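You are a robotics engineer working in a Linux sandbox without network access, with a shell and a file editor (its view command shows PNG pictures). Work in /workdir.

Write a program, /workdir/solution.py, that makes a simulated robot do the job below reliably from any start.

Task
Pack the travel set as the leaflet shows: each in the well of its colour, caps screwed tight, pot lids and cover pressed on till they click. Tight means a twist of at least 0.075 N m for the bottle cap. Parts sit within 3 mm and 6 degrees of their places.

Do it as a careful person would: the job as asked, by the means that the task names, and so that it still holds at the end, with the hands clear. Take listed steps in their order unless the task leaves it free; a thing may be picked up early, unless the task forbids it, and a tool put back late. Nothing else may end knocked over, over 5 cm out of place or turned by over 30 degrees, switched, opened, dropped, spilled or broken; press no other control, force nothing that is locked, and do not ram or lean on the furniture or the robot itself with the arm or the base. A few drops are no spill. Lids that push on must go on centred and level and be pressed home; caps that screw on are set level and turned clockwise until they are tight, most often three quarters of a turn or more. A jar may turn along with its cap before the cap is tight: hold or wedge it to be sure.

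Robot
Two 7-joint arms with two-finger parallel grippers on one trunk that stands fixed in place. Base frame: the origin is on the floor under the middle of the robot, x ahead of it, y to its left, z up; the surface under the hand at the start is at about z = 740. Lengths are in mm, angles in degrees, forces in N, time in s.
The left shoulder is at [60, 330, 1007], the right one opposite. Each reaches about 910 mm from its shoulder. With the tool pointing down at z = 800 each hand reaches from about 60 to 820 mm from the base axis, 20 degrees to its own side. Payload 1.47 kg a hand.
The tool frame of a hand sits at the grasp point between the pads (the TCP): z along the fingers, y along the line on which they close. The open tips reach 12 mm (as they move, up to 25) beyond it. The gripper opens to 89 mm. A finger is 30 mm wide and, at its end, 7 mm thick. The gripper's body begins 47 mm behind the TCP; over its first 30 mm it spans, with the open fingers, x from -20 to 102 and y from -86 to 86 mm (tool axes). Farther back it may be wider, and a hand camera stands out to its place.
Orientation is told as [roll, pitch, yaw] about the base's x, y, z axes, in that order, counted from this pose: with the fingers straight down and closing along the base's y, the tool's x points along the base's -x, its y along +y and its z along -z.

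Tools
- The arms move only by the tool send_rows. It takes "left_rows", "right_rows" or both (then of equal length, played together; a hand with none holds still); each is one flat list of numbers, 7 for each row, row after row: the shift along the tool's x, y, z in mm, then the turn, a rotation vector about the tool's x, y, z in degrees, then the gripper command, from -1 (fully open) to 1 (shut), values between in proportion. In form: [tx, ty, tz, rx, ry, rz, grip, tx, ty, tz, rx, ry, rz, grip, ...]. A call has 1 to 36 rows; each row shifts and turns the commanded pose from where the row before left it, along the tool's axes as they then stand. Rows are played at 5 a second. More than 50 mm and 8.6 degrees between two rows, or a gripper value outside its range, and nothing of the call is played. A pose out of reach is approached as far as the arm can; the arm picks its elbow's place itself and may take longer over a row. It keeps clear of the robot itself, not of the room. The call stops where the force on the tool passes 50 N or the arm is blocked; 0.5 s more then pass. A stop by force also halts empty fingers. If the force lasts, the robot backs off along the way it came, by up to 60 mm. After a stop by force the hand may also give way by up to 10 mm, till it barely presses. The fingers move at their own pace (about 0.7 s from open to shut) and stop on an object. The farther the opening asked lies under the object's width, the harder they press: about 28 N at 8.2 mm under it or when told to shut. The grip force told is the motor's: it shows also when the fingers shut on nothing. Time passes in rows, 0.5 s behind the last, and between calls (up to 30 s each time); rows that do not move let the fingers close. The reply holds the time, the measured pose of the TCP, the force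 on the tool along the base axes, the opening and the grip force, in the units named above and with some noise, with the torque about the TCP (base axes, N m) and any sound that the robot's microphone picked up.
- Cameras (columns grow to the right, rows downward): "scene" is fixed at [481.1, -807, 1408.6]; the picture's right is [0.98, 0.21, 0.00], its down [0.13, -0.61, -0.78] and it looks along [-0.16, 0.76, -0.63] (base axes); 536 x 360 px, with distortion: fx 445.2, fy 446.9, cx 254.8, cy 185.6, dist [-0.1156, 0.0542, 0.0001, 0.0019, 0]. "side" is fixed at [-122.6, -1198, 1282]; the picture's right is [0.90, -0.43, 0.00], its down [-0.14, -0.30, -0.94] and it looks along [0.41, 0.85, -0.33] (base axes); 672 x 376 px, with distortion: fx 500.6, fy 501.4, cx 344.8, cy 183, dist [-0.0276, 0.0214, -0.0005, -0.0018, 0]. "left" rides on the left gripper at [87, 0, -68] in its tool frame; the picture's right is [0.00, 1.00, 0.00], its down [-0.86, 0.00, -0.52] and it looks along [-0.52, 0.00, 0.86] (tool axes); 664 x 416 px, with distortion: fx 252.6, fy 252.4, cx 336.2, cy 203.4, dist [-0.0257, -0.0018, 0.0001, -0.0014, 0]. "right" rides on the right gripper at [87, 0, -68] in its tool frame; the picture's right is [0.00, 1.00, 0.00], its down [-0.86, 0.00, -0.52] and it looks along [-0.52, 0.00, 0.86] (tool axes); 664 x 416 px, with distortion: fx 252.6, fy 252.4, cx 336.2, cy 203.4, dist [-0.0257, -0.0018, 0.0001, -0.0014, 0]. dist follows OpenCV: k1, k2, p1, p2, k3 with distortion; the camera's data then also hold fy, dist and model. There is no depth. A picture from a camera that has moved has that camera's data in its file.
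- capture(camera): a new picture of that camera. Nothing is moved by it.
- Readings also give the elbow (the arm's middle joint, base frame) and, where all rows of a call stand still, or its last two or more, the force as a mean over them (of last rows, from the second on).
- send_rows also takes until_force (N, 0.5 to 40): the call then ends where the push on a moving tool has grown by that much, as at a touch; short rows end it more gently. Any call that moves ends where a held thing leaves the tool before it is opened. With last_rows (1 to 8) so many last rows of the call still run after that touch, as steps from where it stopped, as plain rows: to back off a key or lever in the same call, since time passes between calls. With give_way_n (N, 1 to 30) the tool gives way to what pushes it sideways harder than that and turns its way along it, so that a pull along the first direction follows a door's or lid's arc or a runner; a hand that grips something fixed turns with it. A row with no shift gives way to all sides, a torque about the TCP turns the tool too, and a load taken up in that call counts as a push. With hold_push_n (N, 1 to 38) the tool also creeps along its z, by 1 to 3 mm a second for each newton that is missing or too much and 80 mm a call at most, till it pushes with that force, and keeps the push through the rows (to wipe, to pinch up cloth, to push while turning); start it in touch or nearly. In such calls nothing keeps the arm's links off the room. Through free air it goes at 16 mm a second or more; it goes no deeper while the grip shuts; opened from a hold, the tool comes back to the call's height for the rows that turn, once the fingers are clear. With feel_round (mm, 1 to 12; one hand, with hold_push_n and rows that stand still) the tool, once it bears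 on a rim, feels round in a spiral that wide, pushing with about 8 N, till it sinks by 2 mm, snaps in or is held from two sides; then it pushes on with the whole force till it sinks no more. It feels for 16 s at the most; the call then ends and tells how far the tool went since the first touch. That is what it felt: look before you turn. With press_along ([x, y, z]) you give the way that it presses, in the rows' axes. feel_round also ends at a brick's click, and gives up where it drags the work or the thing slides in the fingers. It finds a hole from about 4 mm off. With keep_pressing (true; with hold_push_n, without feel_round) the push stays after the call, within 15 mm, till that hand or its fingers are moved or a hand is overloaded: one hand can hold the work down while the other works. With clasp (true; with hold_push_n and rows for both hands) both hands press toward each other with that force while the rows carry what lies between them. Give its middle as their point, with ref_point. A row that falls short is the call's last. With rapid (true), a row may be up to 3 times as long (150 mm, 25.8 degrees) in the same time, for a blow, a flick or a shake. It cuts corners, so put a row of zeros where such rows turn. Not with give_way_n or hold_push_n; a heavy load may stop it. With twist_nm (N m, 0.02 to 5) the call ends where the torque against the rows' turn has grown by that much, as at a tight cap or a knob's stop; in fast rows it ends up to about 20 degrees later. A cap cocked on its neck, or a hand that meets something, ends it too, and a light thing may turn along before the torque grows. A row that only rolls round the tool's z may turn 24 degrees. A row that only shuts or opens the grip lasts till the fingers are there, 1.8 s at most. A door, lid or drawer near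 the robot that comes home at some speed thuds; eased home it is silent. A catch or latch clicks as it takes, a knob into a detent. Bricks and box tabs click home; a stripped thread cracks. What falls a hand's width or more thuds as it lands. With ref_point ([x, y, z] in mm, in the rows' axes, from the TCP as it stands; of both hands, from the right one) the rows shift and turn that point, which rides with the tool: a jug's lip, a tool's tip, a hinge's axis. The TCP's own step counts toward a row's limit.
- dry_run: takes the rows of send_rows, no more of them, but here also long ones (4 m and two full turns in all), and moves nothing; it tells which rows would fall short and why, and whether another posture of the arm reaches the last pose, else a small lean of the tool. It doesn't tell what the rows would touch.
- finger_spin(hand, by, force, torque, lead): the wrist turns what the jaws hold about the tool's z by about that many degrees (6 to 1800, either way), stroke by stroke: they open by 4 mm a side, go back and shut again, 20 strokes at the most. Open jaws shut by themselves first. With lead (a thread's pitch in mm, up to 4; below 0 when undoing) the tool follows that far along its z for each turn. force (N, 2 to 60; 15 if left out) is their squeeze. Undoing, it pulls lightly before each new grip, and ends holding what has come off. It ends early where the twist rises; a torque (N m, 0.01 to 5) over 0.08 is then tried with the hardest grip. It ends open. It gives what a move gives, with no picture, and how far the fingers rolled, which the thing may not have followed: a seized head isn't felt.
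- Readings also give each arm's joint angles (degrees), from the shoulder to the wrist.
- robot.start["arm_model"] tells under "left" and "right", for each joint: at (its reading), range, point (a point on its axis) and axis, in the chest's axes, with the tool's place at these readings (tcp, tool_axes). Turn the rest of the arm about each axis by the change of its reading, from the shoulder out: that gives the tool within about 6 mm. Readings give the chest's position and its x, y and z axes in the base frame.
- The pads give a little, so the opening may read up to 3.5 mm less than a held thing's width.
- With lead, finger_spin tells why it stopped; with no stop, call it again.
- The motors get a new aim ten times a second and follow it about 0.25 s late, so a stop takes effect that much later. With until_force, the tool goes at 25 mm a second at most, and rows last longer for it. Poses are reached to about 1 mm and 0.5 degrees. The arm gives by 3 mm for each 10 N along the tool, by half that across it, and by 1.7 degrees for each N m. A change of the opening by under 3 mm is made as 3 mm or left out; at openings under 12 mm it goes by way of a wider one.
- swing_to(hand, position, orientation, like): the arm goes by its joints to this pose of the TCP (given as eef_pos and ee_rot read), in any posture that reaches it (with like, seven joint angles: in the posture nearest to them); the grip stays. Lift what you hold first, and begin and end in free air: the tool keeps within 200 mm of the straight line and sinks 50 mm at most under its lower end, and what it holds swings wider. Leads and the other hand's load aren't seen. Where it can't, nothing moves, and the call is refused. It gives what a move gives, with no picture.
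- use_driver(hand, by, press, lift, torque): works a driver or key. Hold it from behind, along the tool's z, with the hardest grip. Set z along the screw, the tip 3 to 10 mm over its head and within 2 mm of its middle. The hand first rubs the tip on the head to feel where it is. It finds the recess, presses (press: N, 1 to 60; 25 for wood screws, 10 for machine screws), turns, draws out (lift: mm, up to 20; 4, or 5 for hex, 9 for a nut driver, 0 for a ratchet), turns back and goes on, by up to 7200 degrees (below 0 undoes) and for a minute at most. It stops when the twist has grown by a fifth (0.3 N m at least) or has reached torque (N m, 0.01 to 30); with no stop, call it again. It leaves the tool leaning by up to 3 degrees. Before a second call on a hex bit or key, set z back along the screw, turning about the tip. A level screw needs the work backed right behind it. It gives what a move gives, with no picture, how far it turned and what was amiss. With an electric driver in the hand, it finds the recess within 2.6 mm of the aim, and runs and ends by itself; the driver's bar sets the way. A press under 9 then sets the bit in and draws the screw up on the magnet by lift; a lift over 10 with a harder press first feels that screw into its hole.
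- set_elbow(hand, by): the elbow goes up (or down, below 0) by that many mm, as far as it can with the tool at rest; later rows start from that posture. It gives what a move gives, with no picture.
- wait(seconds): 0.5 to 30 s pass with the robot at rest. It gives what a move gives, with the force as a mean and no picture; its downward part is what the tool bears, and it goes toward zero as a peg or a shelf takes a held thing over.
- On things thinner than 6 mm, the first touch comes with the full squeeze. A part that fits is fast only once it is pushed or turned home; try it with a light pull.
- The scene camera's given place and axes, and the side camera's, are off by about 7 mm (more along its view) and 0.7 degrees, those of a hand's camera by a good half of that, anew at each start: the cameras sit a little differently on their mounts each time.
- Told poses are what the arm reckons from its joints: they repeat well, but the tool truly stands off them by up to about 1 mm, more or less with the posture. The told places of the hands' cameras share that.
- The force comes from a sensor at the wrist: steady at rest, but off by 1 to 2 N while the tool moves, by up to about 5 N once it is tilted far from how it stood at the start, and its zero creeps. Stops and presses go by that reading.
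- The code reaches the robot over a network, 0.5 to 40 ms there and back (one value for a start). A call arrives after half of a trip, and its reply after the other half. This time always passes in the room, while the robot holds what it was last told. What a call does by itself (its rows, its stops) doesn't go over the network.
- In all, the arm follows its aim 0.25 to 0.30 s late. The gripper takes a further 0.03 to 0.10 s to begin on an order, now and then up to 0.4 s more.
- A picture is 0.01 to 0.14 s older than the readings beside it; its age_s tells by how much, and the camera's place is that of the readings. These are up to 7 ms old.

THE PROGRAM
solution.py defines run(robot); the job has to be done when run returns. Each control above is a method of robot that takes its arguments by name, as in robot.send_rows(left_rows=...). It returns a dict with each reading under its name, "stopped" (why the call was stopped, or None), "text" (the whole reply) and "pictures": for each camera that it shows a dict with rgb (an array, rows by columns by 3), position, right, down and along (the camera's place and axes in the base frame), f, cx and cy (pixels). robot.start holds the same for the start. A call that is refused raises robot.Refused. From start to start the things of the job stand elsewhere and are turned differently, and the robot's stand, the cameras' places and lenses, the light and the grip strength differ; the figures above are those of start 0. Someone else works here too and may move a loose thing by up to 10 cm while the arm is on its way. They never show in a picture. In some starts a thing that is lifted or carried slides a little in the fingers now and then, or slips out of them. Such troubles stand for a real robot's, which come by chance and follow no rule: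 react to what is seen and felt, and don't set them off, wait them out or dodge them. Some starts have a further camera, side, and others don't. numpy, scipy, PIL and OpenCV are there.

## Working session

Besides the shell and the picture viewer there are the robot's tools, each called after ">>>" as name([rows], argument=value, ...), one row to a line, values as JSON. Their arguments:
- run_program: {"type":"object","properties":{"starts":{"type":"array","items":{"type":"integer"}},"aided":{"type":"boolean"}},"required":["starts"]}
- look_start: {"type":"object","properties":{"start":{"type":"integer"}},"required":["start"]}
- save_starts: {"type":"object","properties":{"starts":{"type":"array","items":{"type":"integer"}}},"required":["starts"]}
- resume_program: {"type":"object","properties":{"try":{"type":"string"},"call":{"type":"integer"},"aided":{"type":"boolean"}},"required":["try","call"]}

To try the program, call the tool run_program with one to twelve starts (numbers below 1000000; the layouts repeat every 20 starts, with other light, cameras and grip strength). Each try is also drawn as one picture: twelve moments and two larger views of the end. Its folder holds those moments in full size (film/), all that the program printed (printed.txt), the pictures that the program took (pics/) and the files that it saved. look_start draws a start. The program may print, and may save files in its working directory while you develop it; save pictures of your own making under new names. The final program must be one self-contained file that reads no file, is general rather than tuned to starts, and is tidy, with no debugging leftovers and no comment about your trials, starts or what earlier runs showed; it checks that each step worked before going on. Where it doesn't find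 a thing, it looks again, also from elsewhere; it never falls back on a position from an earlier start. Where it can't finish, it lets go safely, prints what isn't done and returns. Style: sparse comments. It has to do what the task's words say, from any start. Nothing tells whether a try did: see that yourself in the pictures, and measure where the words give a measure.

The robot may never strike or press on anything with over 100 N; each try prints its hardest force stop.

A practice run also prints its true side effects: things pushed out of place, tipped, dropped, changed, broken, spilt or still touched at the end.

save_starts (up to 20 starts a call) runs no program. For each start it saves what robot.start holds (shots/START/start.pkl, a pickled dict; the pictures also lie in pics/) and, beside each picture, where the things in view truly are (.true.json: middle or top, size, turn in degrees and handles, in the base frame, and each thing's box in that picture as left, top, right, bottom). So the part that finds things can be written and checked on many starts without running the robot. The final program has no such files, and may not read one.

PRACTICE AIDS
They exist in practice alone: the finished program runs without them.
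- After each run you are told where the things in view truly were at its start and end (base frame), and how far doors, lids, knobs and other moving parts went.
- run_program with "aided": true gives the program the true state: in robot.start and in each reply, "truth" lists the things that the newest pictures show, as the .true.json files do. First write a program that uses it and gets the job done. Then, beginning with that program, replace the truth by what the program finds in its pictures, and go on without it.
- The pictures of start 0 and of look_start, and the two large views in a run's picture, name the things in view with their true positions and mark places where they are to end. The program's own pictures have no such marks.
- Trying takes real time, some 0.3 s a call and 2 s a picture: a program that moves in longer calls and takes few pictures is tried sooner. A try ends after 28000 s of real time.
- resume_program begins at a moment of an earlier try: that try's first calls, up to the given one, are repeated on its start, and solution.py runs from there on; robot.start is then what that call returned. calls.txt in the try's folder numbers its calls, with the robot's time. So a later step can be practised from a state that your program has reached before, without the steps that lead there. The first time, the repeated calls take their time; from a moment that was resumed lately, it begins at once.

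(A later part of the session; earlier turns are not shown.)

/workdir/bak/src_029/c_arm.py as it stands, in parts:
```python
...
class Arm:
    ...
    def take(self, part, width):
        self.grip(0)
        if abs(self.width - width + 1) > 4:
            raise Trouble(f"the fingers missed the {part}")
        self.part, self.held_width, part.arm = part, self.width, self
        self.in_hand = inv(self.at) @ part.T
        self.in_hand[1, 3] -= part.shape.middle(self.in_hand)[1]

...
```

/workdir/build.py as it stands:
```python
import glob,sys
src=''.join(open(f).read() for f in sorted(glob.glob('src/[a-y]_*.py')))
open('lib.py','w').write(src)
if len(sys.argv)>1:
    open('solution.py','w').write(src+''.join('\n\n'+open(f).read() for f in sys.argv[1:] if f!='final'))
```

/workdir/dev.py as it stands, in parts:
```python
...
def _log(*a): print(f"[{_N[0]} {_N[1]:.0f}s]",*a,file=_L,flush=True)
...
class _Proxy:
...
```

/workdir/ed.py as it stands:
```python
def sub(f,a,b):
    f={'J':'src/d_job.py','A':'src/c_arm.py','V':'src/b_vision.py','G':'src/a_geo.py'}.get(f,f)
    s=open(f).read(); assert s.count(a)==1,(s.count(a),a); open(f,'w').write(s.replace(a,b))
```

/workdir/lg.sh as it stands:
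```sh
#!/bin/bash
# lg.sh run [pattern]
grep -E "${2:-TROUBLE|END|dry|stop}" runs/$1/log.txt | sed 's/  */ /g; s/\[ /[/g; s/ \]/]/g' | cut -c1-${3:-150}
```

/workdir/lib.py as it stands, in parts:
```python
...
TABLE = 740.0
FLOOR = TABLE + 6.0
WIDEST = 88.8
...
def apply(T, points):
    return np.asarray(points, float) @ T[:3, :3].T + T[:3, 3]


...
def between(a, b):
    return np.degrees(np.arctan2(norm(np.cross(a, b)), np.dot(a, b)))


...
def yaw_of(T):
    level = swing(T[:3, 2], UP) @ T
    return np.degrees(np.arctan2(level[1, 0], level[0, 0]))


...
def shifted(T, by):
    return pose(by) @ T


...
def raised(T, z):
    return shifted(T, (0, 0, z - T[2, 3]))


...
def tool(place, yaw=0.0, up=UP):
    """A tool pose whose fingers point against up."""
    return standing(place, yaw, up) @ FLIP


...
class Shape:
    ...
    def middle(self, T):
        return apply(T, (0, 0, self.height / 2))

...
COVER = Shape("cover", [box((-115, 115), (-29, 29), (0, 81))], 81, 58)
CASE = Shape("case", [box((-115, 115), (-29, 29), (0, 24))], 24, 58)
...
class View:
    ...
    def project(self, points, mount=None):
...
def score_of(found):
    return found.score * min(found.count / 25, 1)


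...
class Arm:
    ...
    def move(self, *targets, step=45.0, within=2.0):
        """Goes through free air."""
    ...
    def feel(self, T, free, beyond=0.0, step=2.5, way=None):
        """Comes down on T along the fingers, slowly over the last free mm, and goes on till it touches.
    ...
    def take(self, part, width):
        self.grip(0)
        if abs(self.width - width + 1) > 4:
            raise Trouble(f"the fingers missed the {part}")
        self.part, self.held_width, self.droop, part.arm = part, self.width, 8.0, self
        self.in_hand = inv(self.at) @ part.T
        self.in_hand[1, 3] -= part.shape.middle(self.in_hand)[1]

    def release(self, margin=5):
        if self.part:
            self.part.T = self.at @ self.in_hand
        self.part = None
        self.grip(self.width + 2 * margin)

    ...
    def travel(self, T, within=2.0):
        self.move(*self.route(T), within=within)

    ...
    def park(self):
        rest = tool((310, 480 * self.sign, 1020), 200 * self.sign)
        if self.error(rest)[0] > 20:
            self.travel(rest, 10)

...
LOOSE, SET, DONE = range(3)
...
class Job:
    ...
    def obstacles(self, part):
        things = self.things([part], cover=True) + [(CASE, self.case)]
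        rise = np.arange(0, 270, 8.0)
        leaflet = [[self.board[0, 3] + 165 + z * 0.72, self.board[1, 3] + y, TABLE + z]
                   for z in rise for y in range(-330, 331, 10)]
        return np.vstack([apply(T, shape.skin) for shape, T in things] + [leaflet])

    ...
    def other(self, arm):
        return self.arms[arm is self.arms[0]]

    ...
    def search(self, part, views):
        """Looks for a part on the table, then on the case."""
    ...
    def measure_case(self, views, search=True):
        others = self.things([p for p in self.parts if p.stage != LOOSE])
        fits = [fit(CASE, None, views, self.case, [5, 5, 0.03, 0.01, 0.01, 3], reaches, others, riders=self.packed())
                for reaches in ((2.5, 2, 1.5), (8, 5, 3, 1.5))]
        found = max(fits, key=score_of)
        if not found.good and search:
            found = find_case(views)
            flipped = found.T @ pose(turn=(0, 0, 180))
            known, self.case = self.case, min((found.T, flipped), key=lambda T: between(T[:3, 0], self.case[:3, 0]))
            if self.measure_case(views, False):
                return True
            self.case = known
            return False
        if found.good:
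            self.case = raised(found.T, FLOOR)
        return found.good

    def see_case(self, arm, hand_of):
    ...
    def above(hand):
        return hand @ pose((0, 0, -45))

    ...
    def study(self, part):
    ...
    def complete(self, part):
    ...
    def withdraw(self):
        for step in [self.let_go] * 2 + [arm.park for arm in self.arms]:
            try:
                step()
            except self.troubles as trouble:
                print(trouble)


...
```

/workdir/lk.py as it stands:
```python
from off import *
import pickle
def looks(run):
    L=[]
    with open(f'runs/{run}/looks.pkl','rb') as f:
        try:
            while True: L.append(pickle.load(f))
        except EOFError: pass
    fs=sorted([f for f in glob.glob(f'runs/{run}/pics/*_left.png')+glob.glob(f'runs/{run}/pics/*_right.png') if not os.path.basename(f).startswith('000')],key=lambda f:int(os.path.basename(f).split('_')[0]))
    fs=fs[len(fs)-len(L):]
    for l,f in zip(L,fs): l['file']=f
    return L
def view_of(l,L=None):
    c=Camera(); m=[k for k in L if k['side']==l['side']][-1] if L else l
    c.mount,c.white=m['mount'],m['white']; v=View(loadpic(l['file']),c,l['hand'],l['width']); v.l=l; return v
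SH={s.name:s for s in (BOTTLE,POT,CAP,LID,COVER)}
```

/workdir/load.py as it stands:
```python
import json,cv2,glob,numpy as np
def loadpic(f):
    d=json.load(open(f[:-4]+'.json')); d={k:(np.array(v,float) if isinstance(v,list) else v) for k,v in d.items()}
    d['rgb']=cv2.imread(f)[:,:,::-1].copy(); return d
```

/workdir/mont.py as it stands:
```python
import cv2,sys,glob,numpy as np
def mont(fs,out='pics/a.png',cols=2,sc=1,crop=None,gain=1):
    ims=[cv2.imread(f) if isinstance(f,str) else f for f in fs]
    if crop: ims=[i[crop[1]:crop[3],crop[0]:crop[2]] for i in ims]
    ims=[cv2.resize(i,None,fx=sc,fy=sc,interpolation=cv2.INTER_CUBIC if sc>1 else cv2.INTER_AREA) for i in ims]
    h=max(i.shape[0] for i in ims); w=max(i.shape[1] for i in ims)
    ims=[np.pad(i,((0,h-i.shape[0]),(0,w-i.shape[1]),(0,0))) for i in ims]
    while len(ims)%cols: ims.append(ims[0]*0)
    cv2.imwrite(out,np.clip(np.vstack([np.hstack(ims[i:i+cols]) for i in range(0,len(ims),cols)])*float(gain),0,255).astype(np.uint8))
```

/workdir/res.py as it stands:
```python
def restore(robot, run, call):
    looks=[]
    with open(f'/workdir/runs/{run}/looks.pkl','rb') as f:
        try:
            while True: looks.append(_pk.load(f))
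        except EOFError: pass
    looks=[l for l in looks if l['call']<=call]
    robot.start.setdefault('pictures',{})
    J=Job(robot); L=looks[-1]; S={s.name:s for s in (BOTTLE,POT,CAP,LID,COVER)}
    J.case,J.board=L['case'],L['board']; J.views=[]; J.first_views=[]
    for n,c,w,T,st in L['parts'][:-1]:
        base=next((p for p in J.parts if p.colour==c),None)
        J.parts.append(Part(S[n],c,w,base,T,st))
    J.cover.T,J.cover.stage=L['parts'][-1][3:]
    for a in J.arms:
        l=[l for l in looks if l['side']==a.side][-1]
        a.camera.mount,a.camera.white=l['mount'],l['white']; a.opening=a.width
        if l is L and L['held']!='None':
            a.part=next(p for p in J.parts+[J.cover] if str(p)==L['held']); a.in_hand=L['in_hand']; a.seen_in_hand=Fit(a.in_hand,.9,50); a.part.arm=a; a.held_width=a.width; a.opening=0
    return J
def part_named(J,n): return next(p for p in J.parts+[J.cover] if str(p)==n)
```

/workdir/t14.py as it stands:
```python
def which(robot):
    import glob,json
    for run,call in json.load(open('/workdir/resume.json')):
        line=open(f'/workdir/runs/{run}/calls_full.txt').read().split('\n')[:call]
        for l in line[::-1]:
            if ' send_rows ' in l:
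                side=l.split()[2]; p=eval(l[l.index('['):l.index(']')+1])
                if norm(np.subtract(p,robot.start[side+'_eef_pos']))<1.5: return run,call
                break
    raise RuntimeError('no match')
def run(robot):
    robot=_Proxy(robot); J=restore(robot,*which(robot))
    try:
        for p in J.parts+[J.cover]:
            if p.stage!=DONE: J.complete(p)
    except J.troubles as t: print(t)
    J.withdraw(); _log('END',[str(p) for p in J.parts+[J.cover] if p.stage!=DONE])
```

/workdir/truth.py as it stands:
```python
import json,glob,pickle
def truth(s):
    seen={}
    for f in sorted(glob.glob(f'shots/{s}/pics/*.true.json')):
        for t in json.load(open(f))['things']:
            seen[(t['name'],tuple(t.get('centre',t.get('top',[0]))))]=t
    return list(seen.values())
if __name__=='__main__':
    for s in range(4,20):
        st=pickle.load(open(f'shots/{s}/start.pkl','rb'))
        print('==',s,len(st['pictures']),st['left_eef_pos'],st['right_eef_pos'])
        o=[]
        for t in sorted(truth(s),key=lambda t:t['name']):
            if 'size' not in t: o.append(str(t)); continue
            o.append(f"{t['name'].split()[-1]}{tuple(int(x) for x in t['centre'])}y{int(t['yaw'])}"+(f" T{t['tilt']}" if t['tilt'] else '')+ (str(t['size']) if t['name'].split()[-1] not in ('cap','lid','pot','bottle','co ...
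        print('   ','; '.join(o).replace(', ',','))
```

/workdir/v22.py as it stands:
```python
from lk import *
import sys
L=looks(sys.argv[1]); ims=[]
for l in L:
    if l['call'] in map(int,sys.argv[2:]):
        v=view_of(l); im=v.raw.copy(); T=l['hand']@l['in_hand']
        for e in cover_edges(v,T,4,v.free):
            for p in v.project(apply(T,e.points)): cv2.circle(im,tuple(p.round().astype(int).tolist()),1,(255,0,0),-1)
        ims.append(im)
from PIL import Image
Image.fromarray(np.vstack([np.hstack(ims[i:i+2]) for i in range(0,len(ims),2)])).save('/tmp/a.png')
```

View /workdir/runs/032_start34/film.png

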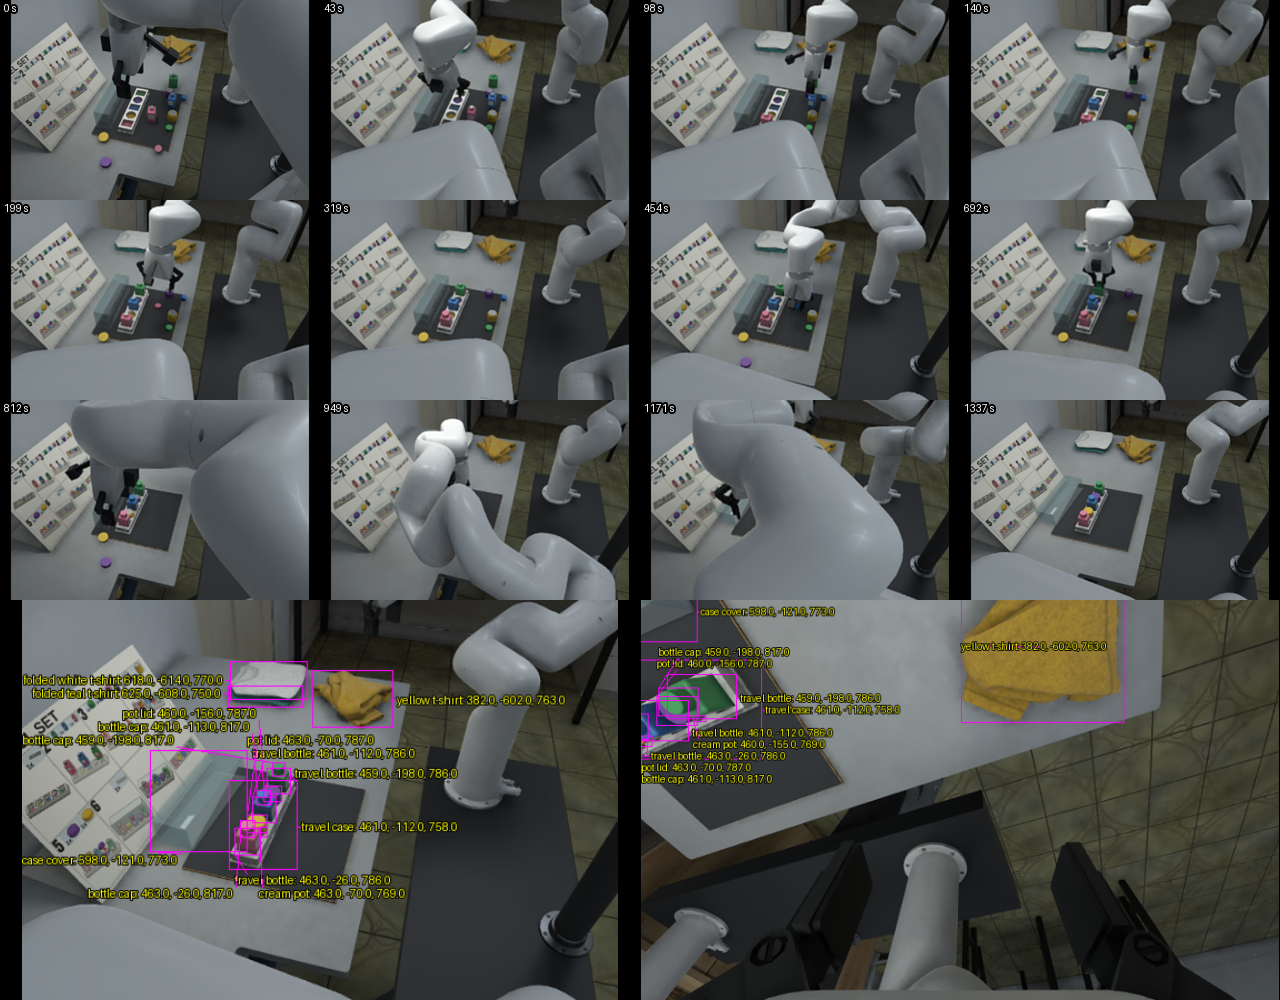

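```bash
cd /workdir && python - <<'E'
from ed import sub
sub('J',"""        things = self.things([part], cover=True) + [(CASE, self.case)]
        rise = np.arange(0, 270, 8.0)
        leaflet = [[self.board[0, 3] + 165 + z * 0.72, self.board[1, 3] + y, TABLE + z]
                   for z in rise for y in range(-330, 331, 10)]
""","""        \"\"\"Points on the other things, and on the leaflet, which leans back behind the board and the part.\"\"\"
        things = self.things([part], cover=True) + [(CASE, self.case)]
        foot = max(self.board[0, 3] + 165, apply(part.T, part.shape.skin)[:, 0].max() + 15)
        leaflet = [[foot + z * 0.72, self.board[1, 3] + y, TABLE + z]
                   for z in range(0, 270, 8) for y in range(-330, 331, 10)]
""")
E
python build.py dev.py res.py t14.py
python - <<'E'
import json
r=json.load(open('/workdir/resume.json')); print(r)
E
cat > t15.py <<'E'
def run(robot):
    robot=_Proxy(robot); J=restore(robot,'032_start34',54)
    try: J.complete(J.cover)
    except J.troubles as t: print(t)
    J.withdraw(); _log('END',[str(p) for p in J.parts+[J.cover] if p.stage!=DONE])
E
python build.py dev.py res.py t15.py; head -3 runs/032_start34/calls.txt; wc -l runs/032_start34/calls.txt runs/032_start34/calls_full.txt
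```

```text
[['029_start28', 464], ['029_start31', 593], ['029_start34', 620], ['029_start22', 452], ['029_start38', 511]]
1 3.6 s send_rows
2 7.2 s send_rows
3 7.2 s dry_run
  917 runs/032_start34/calls.txt
  297 runs/032_start34/calls_full.txt
 1214 total
```

>>> resume_program(try="032_start34", call=674, aided=true)

```text
start 34: the program crashed; ended at 1045 s after 24 calls; force stops 0; side effects: none; picture: runs/033_start34/film.png
truly, at the start (base frame, mm): travel case middle [453.0, -115.0, 758.0], turned -90.0 degrees; travel bottle middle [377.0, -90.0, 780.0], turned 7.0 degrees; cream pot middle [302.0, -114.0, 763.0], turned 51.0 degrees; travel bottle middle [318.0, -181.0, 780.0], turned 178.0 degrees; cream pot middle [340.0, -237.0, 763.0], turned -180.0 degrees; travel bottle middle [339.0, -312.0, 774.0], turned 102.0 degrees; bottle cap middle [318.0, 41.0, 753.0], turned 47.0 degrees; pot lid middle [519.0, 42.0, 750.0], turned 66.0 degrees; bottle cap middle [278.0, -236.0, 753.0], turned 119.0 degrees; pot lid middle [474.0, 135.0, 746.0], turned 132.0 degrees; bottle cap middle [302.0, -57.0, 754.0], turned 129.0 degrees; case cover middle [540.0, -115.0, 786.0], turned -90.0 degrees; black work board middle [428.0, -115.0, 743.0], turned -90.0 degrees; travel leaflet middle [753.0, -68.0, 873.0], turned -95.0 degrees
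truly, at the end (base frame, mm): travel case middle [461.0, -112.0, 758.0], turned -92.0 degrees; travel bottle middle [464.0, -27.0, 786.0], turned 87.0 degrees; cream pot middle [463.0, -69.0, 769.0], turned 99.0 degrees; travel bottle middle [461.0, -112.0, 786.0], turned -94.0 degrees; cream pot middle [460.0, -155.0, 769.0], turned -118.0 degrees; travel bottle middle [458.0, -198.0, 786.0], turned 86.0 degrees; bottle cap middle [464.0, -27.0, 817.0], turned 57.0 degrees; pot lid middle [463.0, -70.0, 787.0], turned 102.0 degrees; bottle cap middle [461.0, -112.0, 817.0], turned 44.0 degrees; pot lid middle [460.0, -156.0, 787.0], turned 72.0 degrees; bottle cap middle [458.0, -198.0, 817.0], turned 164.0 degrees; case cover middle [461.0, -113.0, 793.0], turned -92.0 degrees; black work board middle [430.0, -114.0, 743.0], turned -90.0 degrees; travel leaflet middle [753.0, -68.0, 873.0], turned -95.0 degrees
the cover wasn't found
Traceback (most recent call last):
  File "solution.py", line 1828, in run
    try: J.complete(J.cover)
         ~~~~~~~~~~^^^^^^^^^
  File "solution.py", line 1681, in complete
    return self.pack(part)
           ~~~~~~~~~^^^^^^
  File "solution.py", line 1747, in _p
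    def _p(self,part): _log('PACK',part); return _pack(self,part)
                                                 ~~~~~^^^^^^^^^^^
  File "solution.py", line 1658, in pack
    (self.screw if part.shape is CAP else self.press)(part)
    ~~~~~~~~~~~~~~~~~~~~~~~~~~~~~~~~~~~~~~~~~~~~~~~~~^^^^^^
  File "solution.py", line 1511, in press
    arm.opening = 12 if shape is LID else 30
    ^^^^^^^^^^^
AttributeError: 'NoneType' object has no attribute 'opening' and no __dict__ for setting new attributes
```

```bash
cd /workdir && ./lg.sh 033_start34 "." 150 | grep -v "fit measure_case" | head -40
```

```text
[0 0s] PACK cover
[0 0s] TROUBLE the cover wasn't found
[24 1045s] found cover stage 1 [460.7 -113.1 790.3] y-91.4 t0.6 true [461.0, -113.0, 793.0] t0
[24 1045s] PACK cover
```

```bash
cd /workdir && python - <<'E'
from ed import sub
sub('J',"""        if part.stage == SET:
            (self.screw""","""        if part.stage == SET:
            part.arm = part.arm or self.arms[0]
            (self.screw""")
sub('J',"LID: 2.5, COVER: 56}","LID: 2.5, COVER: 46}")
E
cat > t15.py <<'E'
def run(robot):
    robot=_Proxy(robot); J=restore(robot,'029_start28',464); c=J.cover
    J.study(c); arm=J.arms[1]; J.other(arm).park()
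    hand=tool(COVER.middle(c.T)+(0,0,26),yaw_of(J.board)+180); arm.opening=WIDEST
    arm.travel(J.above(hand)); arm.feel(hand,24); arm.take(c,81)
    arm.move(shifted(arm.aim,(0,0,5)),step=5); to=shifted(hand,(36,0,0)); arm.move(shifted(to,(0,0,5)),step=10)
    arm.release(); arm.rise(); _log('SCENARIO')
    try: J.complete(c)
    except J.troubles as t: print(t)
    J.withdraw(); _log('END',[str(p) for p in J.parts+[J.cover] if p.stage!=DONE])
E
python build.py dev.py res.py t15.py
```

```text
(no output)
```

>>> resume_program(try="029_start28", call=464, aided=true)

```text
start 28: the program ran to its end; ended at 943 s after 140 calls; force stops 0; side effects: none; picture: runs/034_start28/film.png
truly, at the start (base frame, mm): travel case middle [453.0, -65.0, 758.0], turned -90.0 degrees; travel bottle middle [496.0, -286.0, 774.0], turned 93.0 degrees; cream pot middle [355.0, 12.0, 763.0], turned -76.0 degrees; travel bottle middle [341.0, -112.0, 780.0], turned 81.0 degrees; cream pot middle [343.0, -202.0, 763.0], turned 111.0 degrees; travel bottle middle [400.0, -279.0, 774.0], turned 34.0 degrees; bottle cap middle [289.0, -283.0, 748.0], turned -179.0 degrees; pot lid middle [313.0, 146.0, 746.0], turned -21.0 degrees; bottle cap middle [294.0, -187.0, 754.0], turned 93.0 degrees; pot lid middle [302.0, -16.0, 752.0], turned 87.0 degrees; bottle cap middle [444.0, 142.0, 748.0], turned -112.0 degrees; case cover middle [562.0, -33.0, 775.0], turned 91.0 degrees; black work board middle [428.0, -65.0, 743.0], turned -90.0 degrees; travel leaflet middle [767.0, -61.0, 873.0], turned -84.0 degrees; yellow t-shirt middle [382.0, -552.0, 763.0], its own corners (two of the hem, then the upper outer ends) [[293.0, -572.0, 742.0], [363.0, -631.0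, 755.0], [438.0, -640.0, 751.0], [347.0, -451.0, 741.0]], the middle of its top edge [489.0, -585.0, 754.0], 24% lying open; folded white t-shirt middle [618.0, -564.0, 770.0], turned -89.0 degrees
truly, at the end (base frame, mm): travel case middle [453.0, -59.0, 758.0], turned -91.0 degrees; travel bottle middle [455.0, 27.0, 786.0], turned 87.0 degrees; cream pot middle [454.0, -15.0, 769.0], turned -127.0 degrees; travel bottle middle [453.0, -59.0, 786.0], turned 86.0 degrees; cream pot middle [451.0, -101.0, 769.0], turned 170.0 degrees; travel bottle middle [451.0, -145.0, 786.0], turned 87.0 degrees; bottle cap middle [455.0, 27.0, 817.0], turned 159.0 degrees; pot lid middle [454.0, -15.0, 786.0], turned -70.0 degrees; bottle cap middle [453.0, -59.0, 817.0], turned 171.0 degrees; pot lid middle [451.0, -101.0, 786.0], turned 122.0 degrees; bottle cap middle [451.0, -145.0, 817.0], turned -179.0 degrees; case cover middle [453.0, -59.0, 792.0], turned 89.0 degrees; yellow t-shirt middle [382.0, -552.0, 763.0], its own corners (two of the hem, then the upper outer ends) [[293.0, -572.0, 742.0], [363.0, -631.0, 755.0], [438.0, -640.0, 751.0], [347.0, -451.0, 741.0]], the middle of its top edge [489.0, -585.0, 754.0], 24% lying open; folded white t-shirt middle [618.0, -564.0, 770.0], turned -89.0 degrees; folded teal t-shirt middle [624.0, -558.0, 750.0], turned -91.0 degrees
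```

```bash
cd /workdir && ./lg.sh 034_start28 "." 150 | grep -v "fit measure_case" | head -50
```

```text
[15 747s] found cover stage 0 [562.9 -32.8 773.6] y90.7 t89.8 true [563.0, -33.0, 775.0] t90
[21 762s] feel run right [562.9 -32.3 800.7] left 1.1 off [-0.5 -0.] [-0.4 0.5 0.]
[22 763s] take cover right w80.8 yaw 90 pitch 0 j7 85.8 [0.4 0. 27.5]
[26 768s] SCENARIO
[26 768s] PACK cover
[41 786s] found cover stage 0 [600.5 -32.2 770.3] y89.9 t90.4 true [600.0, -33.0, 773.0] t95
[44 795s] fit recheck cover 1 [601.1 -31.5 770.2] y89.9 t90.4 d [0.6 0.7 -0.] [-0. 0. 0.] s0.83 n156
[49 802s] feel hand_over_cover right [600.8 -92. 795.3] left -1.0 off [-0.2 -0.3] [-0.1 0.4 0.2]
[50 804s] take cover right w80.5 yaw 90 pitch 0 j7 78.3 [-60. 0. 25.5]
[59 823s] feel hand_over_cover left [399.8 6.1 956.2] left -0.0 off [-0.2 0.1] [-1. 0.5 1.]
[60 824s] take cover left w59.8 yaw -180 pitch -0 j7 -22.9 [0.6 0. 37.7]
[72 848s] feel set_aside left [339.2 -64. 830.4] left 6.6 off [0.3 -0.3] [0. -0.4 1.9]
[79 858s] TRUE new case cover [337.0, -65.0, 786.0] tilt 0
[91 871s] found cover stage 0 [336.8 -63.8 785.3] y-89.9 t0.0 true [337.0, -65.0, 786.0] t0
[94 876s] fit recheck cover 1 [336.8 -65.5 785.4] y-90.0 t0.0 d [0. -1.7 0.] [-0. -0. -0.1] s0.93 n159
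[99 883s] feel pick right [336.8 -63.8 813.1] left 1.1 off [0. 0.] [0.1 0.3 -0.1]
[100 885s] take cover right w58.1 yaw -90 pitch -0 j7 -46.4 [-0.1 0. 28.2]
[101 885s] TRUE held cover off [-0.2 0.1 -0.7] tilt 0 est 0
[101 885s] fit learn_hold cover 1 [336.6 -63.9 785.3] y-89.9 t0.2 d [-0.1 -0.3 0.] [-0. -0. -0.] s0.87 n41
[104 888s] TRUE held cover off [-1. -0.6 -1.] tilt 0 est 0
[104 888s] HOLD cover slid 3.2 s0.88>0.77
[106 890s] TRUE held cover off [-1. -0.2 -0.7] tilt 0 est 0
[106 890s] HOLD cover slid 2.5 s0.88>0.53
[112 908s] feel put_in right [452.6 -57.4 820.6] left -1.7 off [0.1 -0.5] [0.3 0. -0.8]
[115 910s] TRUE new case cover [453.0, -58.0, 793.0] tilt 0
[121 919s] feel press right [453.3 -57.1 858.8] left 0.6 off [0.3 0.3] [0. 0.1 0.3]
[127 926s] ['heard: snap'] ['press', 'pack', '_p']
[140 943s] END []
```

```bash
cd /workdir && ./lg.sh 034_start28 "fit measure_case" 150 | tail -6; python build.py >/dev/null; python v22.py 034_start28 104 106
```

```text
[91 871s] fit measure_case case 5 [452.9 -57.5 758.] y-91.5 t0.0 d [-0.2 0.5 -0.] [0. -0. -0.1] s0.93 n848
[91 871s] fit measure_case case 5 [452.9 -57.5 758.] y-91.5 t0.0 d [-0.2 0.5 -0.] [0. -0. -0.1] s0.93 n846
[106 890s] fit measure_case case 1 [453.1 -57.6 758.] y-91.4 t0.0 d [0.3 -0.1 0.] [-0. -0. 0.] s0.72 n281
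[106 890s] fit measure_case case 1 [453.2 -57.7 758.] y-91.6 t0.0 d [0.4 -0.2 0.] [-0. -0. -0.1] s0.71 n275
[115 910s] fit measure_case case 1 [453. -57.5 758.] y-91.3 t0.0 d [-0.1 0.2 0.] [-0. -0. 0.1] s0.63 n279
[115 910s] fit measure_case case 1 [453. -57.5 758.] y-91.3 t0.0 d [-0.1 0.1 0.] [-0. -0. 0.1] s0.63 n275
```

View /tmp/a.png

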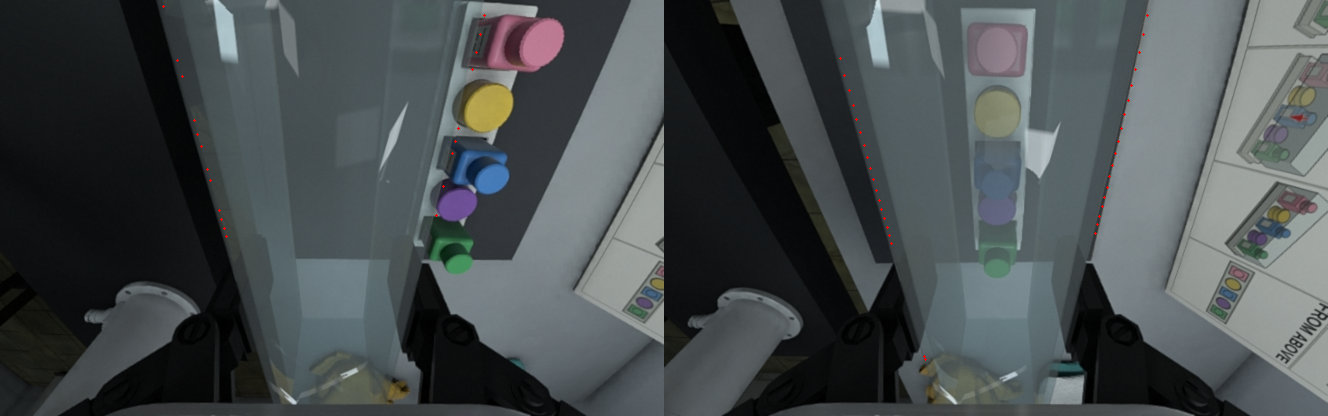

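```bash
cd /workdir && python - <<'E'
import re,glob,collections,numpy as np
S=collections.defaultdict(list)
for f in sorted(glob.glob('runs/02[79]_start*/log.txt')+glob.glob('runs/03*_start*/log.txt')):
    if '029_start28' in f: continue
    part=None; best={}
    for l in open(f):
        m=re.search(r'PACK (.*)',l)
        if m: part=m.group(1).split()[-1]
        m=re.search(r'\[(\d+) .*fit measure_case +case 1 .*s([\d.]+) n(\d+)',l)
        if m: k=(part,m.group(1)); best[k]=max(best.get(k,0),float(m.group(2)))
    for (p,c),s in best.items(): S[p].append(s)
for p,v in S.items(): print(p,len(v),np.sort(v)[:22].round(2),np.median(v))
E
```

```text
bottle 136 [0.82 0.83 0.84 0.84 0.84 0.84 0.84 0.84 0.85 0.87 0.87 0.87 0.88 0.88
 0.88 0.88 0.88 0.88 0.88 0.88 0.89 0.89] 0.945
cap 265 [0.68 0.72 0.73 0.73 0.74 0.74 0.74 0.75 0.75 0.75 0.75 0.76 0.76 0.76
 0.76 0.77 0.77 0.77 0.77 0.77 0.78 0.78] 0.86
pot 89 [0.82 0.83 0.84 0.84 0.85 0.86 0.87 0.87 0.87 0.88 0.88 0.89 0.89 0.89
 0.89 0.89 0.9  0.9  0.9  0.9  0.9  0.9 ] 0.93
lid 134 [0.74 0.78 0.78 0.79 0.81 0.81 0.82 0.82 0.82 0.82 0.83 0.83 0.83 0.84
 0.84 0.84 0.84 0.84 0.84 0.84 0.85 0.85] 0.895
cover 100 [0.04 0.04 0.04 0.04 0.05 0.05 0.05 0.05 0.05 0.05 0.05 0.05 0.05 0.05
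 0.05 0.06 0.06 0.06 0.06 0.06 0.06 0.07] 0.75
```

```bash
cd /workdir && python - <<'E'
import re,glob,collections,numpy as np
out=[]
for f in sorted(glob.glob('runs/02[79]_start*/log.txt')+glob.glob('runs/03*_start*/log.txt')):
    part=None; best={}; held=set()
    for l in open(f):
        m=re.search(r'\[(\d+) .*TRUE held +cover',l)
        if m: held.add(m.group(1))
        m=re.search(r'\[(\d+) .*fit measure_case +case 1 .*s([\d.]+) n(\d+)',l)
        if m: best[m.group(1)]=max(best.get(m.group(1),0),float(m.group(2)))
    k=[c for c in best if c in held]
    if k: out.append(f"{f.split('/')[1].replace('_start','/')}:{best[k[0]]}")
print(*out)
E
```

```text
027/20:0.84 027/21:0.87 027/22:0.89 027/29:0.87 027/30:0.8 027/32:0.8 027/33:0.78 027/35:0.8 027/36:0.83 027/37:0.87 027/38:0.84 027/39:0.78 029/21:0.89 029/22:0.86 029/23:0.86 029/24:0.85 029/25:0.8 029/26:0.77 029/27:0.84 029/28:0.04 029/31:0.78 029/34:0.84 029/38:0.84 030/28:0.76 031/31:0.76 034/28:0.72
```

```bash
cd /workdir && python - <<'E'
from ed import sub
sub('A',"""        self.part, self.held_width, self.droop, part.arm = part, self.width, 8.0, self
""","""        self.part, self.held_width, part.arm = part, self.width, self
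        self.droop = part.shape.height / 4
""")
sub('J',"""        found = max(fits, key=score_of)
        if not found.good and search:
""","""        found = max(fits, key=score_of)
        seen = score_of(found) > 0.5
        if not seen and search:
""")
sub('J',"""        if found.good:
            self.case = raised(found.T, FLOOR)
        return found.good
""","""        if seen:
            self.case = raised(found.T, FLOOR)
        return seen
""")
E
python build.py dev.py res.py t14.py
```

```text
(no output)
```

>>> resume_program(try="029_start31", call=593, aided=true)

```text
start 31: the program ran to its end; ended at 1022 s after 62 calls; force stops 0; side effects: none; picture: runs/035_start31/film.png
truly, at the start (base frame, mm): travel case middle [403.0, -121.0, 758.0], turned -89.0 degrees; travel bottle middle [415.0, -342.0, 774.0], turned -42.0 degrees; cream pot middle [264.0, 90.0, 757.0], turned 128.0 degrees; travel bottle middle [332.0, -143.0, 780.0], turned -96.0 degrees; cream pot middle [300.0, -335.0, 757.0], turned 95.0 degrees; travel bottle middle [428.0, -269.0, 780.0], turned -106.0 degrees; bottle cap middle [241.0, -6.0, 754.0], turned -14.0 degrees; pot lid middle [406.0, 109.0, 746.0], turned -1.0 degrees; bottle cap middle [258.0, -212.0, 754.0], turned 32.0 degrees; pot lid middle [403.0, 32.0, 751.0], turned -83.0 degrees; bottle cap middle [322.0, -3.0, 754.0], turned -107.0 degrees; case cover middle [490.0, -120.0, 786.0], turned -89.0 degrees; black work board middle [378.0, -121.0, 743.0], turned -89.0 degrees; travel leaflet middle [669.0, -35.0, 873.0], turned -87.0 degrees
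truly, at the end (base frame, mm): travel case middle [404.0, -127.0, 758.0], turned -89.0 degrees; travel bottle middle [402.0, -41.0, 786.0], turned 89.0 degrees; cream pot middle [402.0, -83.0, 769.0], turned 83.0 degrees; travel bottle middle [404.0, -127.0, 786.0], turned -91.0 degrees; travel bottle middle [405.0, -213.0, 786.0], turned -92.0 degrees; bottle cap middle [402.0, -41.0, 817.0], turned 25.0 degrees; pot lid middle [402.0, -83.0, 786.0], turned -54.0 degrees; bottle cap middle [404.0, -127.0, 817.0], turned 10.0 degrees; pot lid middle [404.0, -171.0, 786.0], turned -110.0 degrees; bottle cap middle [405.0, -213.0, 817.0], turned -123.0 degrees; case cover middle [404.0, -127.0, 792.0], turned -89.0 degrees; yellow t-shirt middle [332.0, -602.0, 763.0], its own corners (two of the hem, then the upper outer ends) [[243.0, -622.0, 742.0], [313.0, -681.0, 755.0], [388.0, -690.0, 751.0], [297.0, -501.0, 741.0]], the middle of its top edge [439.0, -635.0, 754.0], 24% lying open; folded white t-shirt middle [568.0, -614.0, 770.0], turned -89.0 degrees; folded teal t-shirt middle [575.0, -608.0, 750.0], turned -91.0 degrees
```

>>> resume_program(try="029_start34", call=620, aided=true)

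```text
start 34: the program ran to its end; ended at 1047 s after 67 calls; force stops 0; side effects: none; picture: runs/036_start34/film.png
truly, at the start (base frame, mm): travel case middle [453.0, -115.0, 758.0], turned -90.0 degrees; travel bottle middle [377.0, -90.0, 780.0], turned 7.0 degrees; cream pot middle [302.0, -114.0, 763.0], turned 51.0 degrees; travel bottle middle [318.0, -181.0, 780.0], turned 178.0 degrees; cream pot middle [340.0, -237.0, 763.0], turned -180.0 degrees; travel bottle middle [339.0, -312.0, 774.0], turned 102.0 degrees; bottle cap middle [318.0, 41.0, 753.0], turned 47.0 degrees; pot lid middle [519.0, 42.0, 750.0], turned 66.0 degrees; bottle cap middle [278.0, -236.0, 753.0], turned 119.0 degrees; pot lid middle [474.0, 135.0, 746.0], turned 132.0 degrees; bottle cap middle [302.0, -57.0, 754.0], turned 129.0 degrees; case cover middle [540.0, -115.0, 786.0], turned -90.0 degrees; black work board middle [428.0, -115.0, 743.0], turned -90.0 degrees; travel leaflet middle [753.0, -68.0, 873.0], turned -95.0 degrees
truly, at the end (base frame, mm): travel case middle [462.0, -112.0, 758.0], turned -92.0 degrees; travel bottle middle [464.0, -26.0, 786.0], turned 86.0 degrees; cream pot middle [463.0, -69.0, 769.0], turned 99.0 degrees; travel bottle middle [462.0, -112.0, 786.0], turned -94.0 degrees; cream pot middle [461.0, -155.0, 769.0], turned -118.0 degrees; travel bottle middle [459.0, -198.0, 786.0], turned 86.0 degrees; bottle cap middle [464.0, -26.0, 817.0], turned 56.0 degrees; pot lid middle [463.0, -70.0, 787.0], turned 103.0 degrees; bottle cap middle [462.0, -112.0, 817.0], turned 44.0 degrees; pot lid middle [461.0, -155.0, 787.0], turned 72.0 degrees; bottle cap middle [459.0, -198.0, 817.0], turned 164.0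 degrees; case cover middle [462.0, -112.0, 792.0], turned -92.0 degrees; yellow t-shirt middle [382.0, -602.0, 763.0], its own corners (two of the hem, then the upper outer ends) [[293.0, -622.0, 742.0], [363.0, -681.0, 755.0], [438.0, -690.0, 751.0], [347.0, -501.0, 741.0]], the middle of its top edge [489.0, -635.0, 754.0], 24% lying open; folded white t-shirt middle [618.0, -614.0, 770.0], turned -89.0 degrees; folded teal t-shirt middle [625.0, -608.0, 750.0], turned -91.0 degrees
```

```bash
cd /workdir && for r in 035_start31 036_start34; do ./lg.sh $r "TRUE|HOLD|TROUBLE|feel|END|heard" 150 | head -24; echo; done
```

```text
[23 962s] feel pick right [491.5 -120.8 813.] left 0.9 off [-0. -0.6] [-0.1 0.5 -0.2]
[25 964s] TRUE held cover off [0.8 -0.5 -1.6] tilt 0 est 0
[28 967s] TRUE held cover off [0.8 -0.6 -1.4] tilt 0 est 0
[28 967s] HOLD cover slid 0.3 s0.65>0.56
[30 969s] TRUE held cover off [0.6 -0.2 -0.5] tilt 0 est 0
[30 969s] HOLD cover slid 1.0 s0.65>0.96
[36 988s] feel put_in right [403.5 -127.2 819.7] left -2.4 off [-0.1 0.1] [-0.6 0.4 -0.9]
[45 1000s] feel press right [403.7 -126.3 859.1] left 0.9 off [0.2 0.5] [-0.5 0.9 0.3]
[51 1007s] ['heard: snap'] ['press', 'pack', '_p']
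[62 1022s] END []

[24 983s] feel pick right [542.9 -113.8 812.5] left 1.0 off [0.6 -0.1] [-0.1 0.1 -0.5]
[26 985s] TRUE held cover off [1.5 1. -2.2] tilt 0 est 0
[29 988s] TRUE held cover off [0.6 -0.1 -1.6] tilt 0 est 0
[29 988s] HOLD cover slid 0.8 s0.50>0.64
[31 990s] TRUE held cover off [0.8 -0.1 -1.5] tilt 0 est 0
[31 990s] HOLD cover slid 0.9 s0.50>0.66
[37 1009s] feel put_in right [460.7 -112.2 820.] left -1.8 off [-0.2 -0.4] [0.2 0.6 -1.1]
[46 1021s] feel press right [461.5 -112.3 857.] left -1.2 off [0.2 0.4] [-0.4 -0.1 0.2]
[53 1030s] ['heard: snap'] ['press', 'pack', '_p']
[67 1047s] END []
```

>>> look_start(start=47)

```text
clock: 0.0
left_eef_pos: [401.5, 229.9, 1067.6]
left_ee_rot: [0.0, -0.1, 0.1]
left_contact_force: [0.0, 0.0, 0.0]
left_moment: [0.0, 0.0, 0.0]
left_grip_width: 88.8
left_finger_force: 0.1
left_joint angles: [82.9, -41.1, -46.7, 121.9, -28.6, 89.1, -135.1]
left_elbow: [77.1, 498.8, 1251.1]
right_eef_pos: [512.4, -96.6, 1013.2]
right_ee_rot: [0.0, -0.1, 0.0]
right_contact_force: [0.0, 0.0, 0.0]
right_moment: [0.0, 0.0, 0.0]
right_grip_width: 88.8
right_finger_force: 0.0
right_joint angles: [6.2, 6.5, 22.3, 102.1, -2.6, 71.8, -150.8]
right_elbow: [139.1, -301.0, 1293.0]
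chest position: [0.1, -0.1, 1006.9]
chest axes: [[1.0, 0.0004, 0.0], [-0.0004, 1.0, 0.0], [0.0, 0.0, 1.0]]
pictures: runs/037_start47/pics/000_scene.png, runs/037_start47/pics/000_right.png, runs/037_start47/pics/000_left.png, runs/037_start47/pics/000_side.png
```

```bash
cd /workdir && ls start0 start0/pics shots/7 shots/7/pics; python - <<'E'
import json
d=json.load(open('/workdir/shots/7/pics/000_scene.true.json'))
print(json.dumps(d)[:1800])
E
```

```text
shots/7:
pics
start.pkl

shots/7/pics:
000_left.json
000_left.png
000_left.true.json
000_right.json
000_right.png
000_right.true.json
000_scene.json
000_scene.png
000_scene.true.json
000_side.json
000_side.png
000_side.true.json

start0:
pics

start0/pics:
000_left.json
000_left.png
000_right.json
000_right.png
000_scene.json
000_scene.png
000_side.json
000_side.png
{"time_s": 0.0, "things": [{"name": "travel case", "centre": [405.0, 69.0, 758.0], "size": [230.0, 58.0, 24.0], "yaw": -86.0, "tilt": 0, "foot_top_z": [746.0, 770.0], "box": [164, 182, 243, 264]}, {"name": "travel bottle", "centre": [315.0, -14.0, 780.0], "size": [30.0, 38.0, 68.0], "yaw": -169.0, "tilt": 0, "foot_top_z": [746.0, 814.0], "box": [249, 197, 266, 225]}, {"name": "cream pot", "centre": [247.0, 182.0, 763.0], "size": [36.0, 36.0, 35.0], "yaw": 83.0, "tilt": 0, "foot_top_z": [746.0, 781.0], "box": [216, 280, 235, 302]}, {"name": "travel bottle", "centre": [323.0, 95.0, 780.0], "size": [30.0, 38.0, 68.0], "yaw": -90.0, "tilt": 0, "foot_top_z": [746.0, 814.0], "box": [213, 226, 235, 255]}, {"name": "cream pot", "centre": [393.0, -149.0, 757.0], "size": [36.0, 36.0, 35.0], "yaw": 157.0, "tilt": 0, "foot_top_z": [740.0, 775.0], "box": [258, 159, 272, 177]}, {"name": "travel bottle", "centre": [323.0, 35.0, 780.0], "size": [30.0, 38.0, 68.0], "yaw":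 -90.0, "tilt": 0, "foot_top_z": [746.0, 814.0], "box": [231, 209, 251, 237]}, {"name": "bottle cap", "centre": [259.0, -64.0, 754.0], "size": [25.0, 25.0, 17.0], "yaw": 96.0, "tilt": 0, "foot_top_z": [746.0, 763.0], "box": [284, 209, 294, 221]}, {"name": "pot lid", "centre": [248.0, 247.0, 746.0], "size": [36.0, 36.0, 12.0], "yaw": -10.0, "tilt": 0, "foot_top_z": [740.0, 752.0], "box": [196, 308, 214, 327]}, {"name": "bottle cap", "centre": [245.0, -201.0, 748.0], "size": [25.0, 25.0, 17.0], "yaw": -36.0, "tilt": 0, "foot_top_z": [740.0, 757.0], "box": [319, 179, 330, 190]}, {"name": "pot lid", "centre": [237.0, 102.0, 752.0], "size": [36.0, 36.0, 12.0], "yaw": 33.0, "tilt": 0, "foot_top_z": [746.0, 758.0], "box": [245, 261, 262, 278]}, {"name": "bottle cap", "centre": [357.0, 241.0, 748.0], "size": [25.0, 25.0, 17.0],
```

View /workdir/runs/037_start47/pics/000_scene.png

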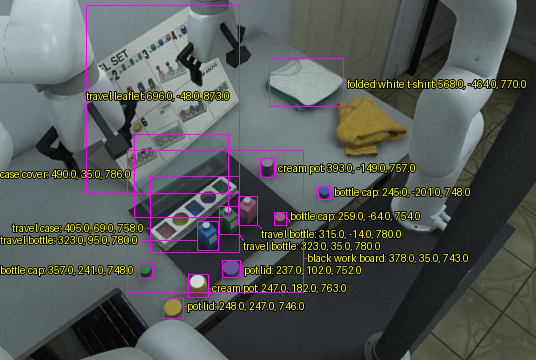

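```bash
cd /workdir && python - <<'E'
import json,glob
ks=set()
for f in glob.glob('/workdir/shots/*/pics/*.true.json'):
    d=json.load(open(f)); ks|={('top',k) for k in d}
    for t in d['things']: ks|={(k,) for k in t}
print(ks)
E
python - <<'E'
from lk import *
from PIL import Image
L=looks('029_start31')
ims=[]
for l in L[:8]:
    ims.append(np.array(Image.open(l['file']).convert('RGB')))
Image.fromarray(np.vstack([np.hstack(ims[i:i+2]) for i in range(0,6,2)])).save('/tmp/a.png')
E
```

```text
{('yaw',), ('top', 'time_s'), ('own_corners',), ('size',), ('foot_top_z',), ('corners',), ('lies_open',), ('centre',), ('tilt',), ('top', 'things'), ('box',), ('name',), ('top_z',), ('neck',)}
```

```bash
cd /workdir && ls *.png 2>/dev/null | head -20; python - <<'E'
from lk import *
from PIL import Image
best=[]
for run in ['029_start31','029_start21','029_start24','027_start29']:
    L=looks(run)
    import json
    lf=[t for l in L for t in l['truth'] if 'leaflet' in t['name']][0]; c=np.array(lf['centre'])
    for l in L:
        v=view_of(l); uv=v.project(c[None])[0]; d=(c-v.eye)@v.told[:3,2]
        if d>50: best.append((norm((uv-v.centre)/[332,208]),run,l['file'],uv))
best.sort(key=lambda b:b[0]); print(best[:4])
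ims=[cv2.resize(np.array(Image.open(b[2]).convert('RGB')),None,fx=1.6,fy=1.6,interpolation=cv2.INTER_CUBIC) for b in best[:2]]
Image.fromarray(np.vstack(ims)).save('/tmp/a.png')
E
```

```text
[(np.float64(0.4932828596762691), '029_start21', 'runs/029_start21/pics/532_right.png', array([359.0132599 , 305.00247053])), (np.float64(0.4970019422384747), '027_start29', 'runs/027_start29/pics/511_right.png', array([341.52963797, 306.72246437])), (np.float64(0.5006901790633698), '029_start31', 'runs/029_start31/pics/659_right.png', array([447.70144714, 280.63971717])), (np.float64(0.5031480302600014), '029_start24', 'runs/029_start24/pics/661_right.png', array([318.88531394, 307.49107234]))]
```

```bash
cd /workdir && python - <<'E'
from off import *
from PIL import Image
best=[]
c=np.array([t for t in json.load(open('shots/0/pics/000_scene.true.json'))['things'] if 'leaflet' in t['name']][0]['centre'])
for f in glob.glob('runs/00[1-5]_start0/pics/*_left.png')+glob.glob('runs/00[1-5]_start0/pics/*_right.png'):
    p=json.load(open(f[:-3]+'json')); d=c-np.array(p['position']); a=between(d,np.array(p['along']))
    best.append((a+norm(d)/20,f,round(a),round(norm(d))))
best.sort(); print(best[:3])
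Image.fromarray(cv2.resize(np.array(Image.open(best[0][1]).convert('RGB')),None,fx=2,fy=2,interpolation=cv2.INTER_CUBIC)).save('/tmp/a.png')
E
```

```text
[(np.float64(16.515472748445973), 'runs/002_start0/pics/008_left.png', 6, 201), (np.float64(41.293830790937626), 'runs/002_start0/pics/012_left.png', 30, 232), (np.float64(42.669435140167955), 'runs/002_start0/pics/010_left.png', 31, 243)]
```

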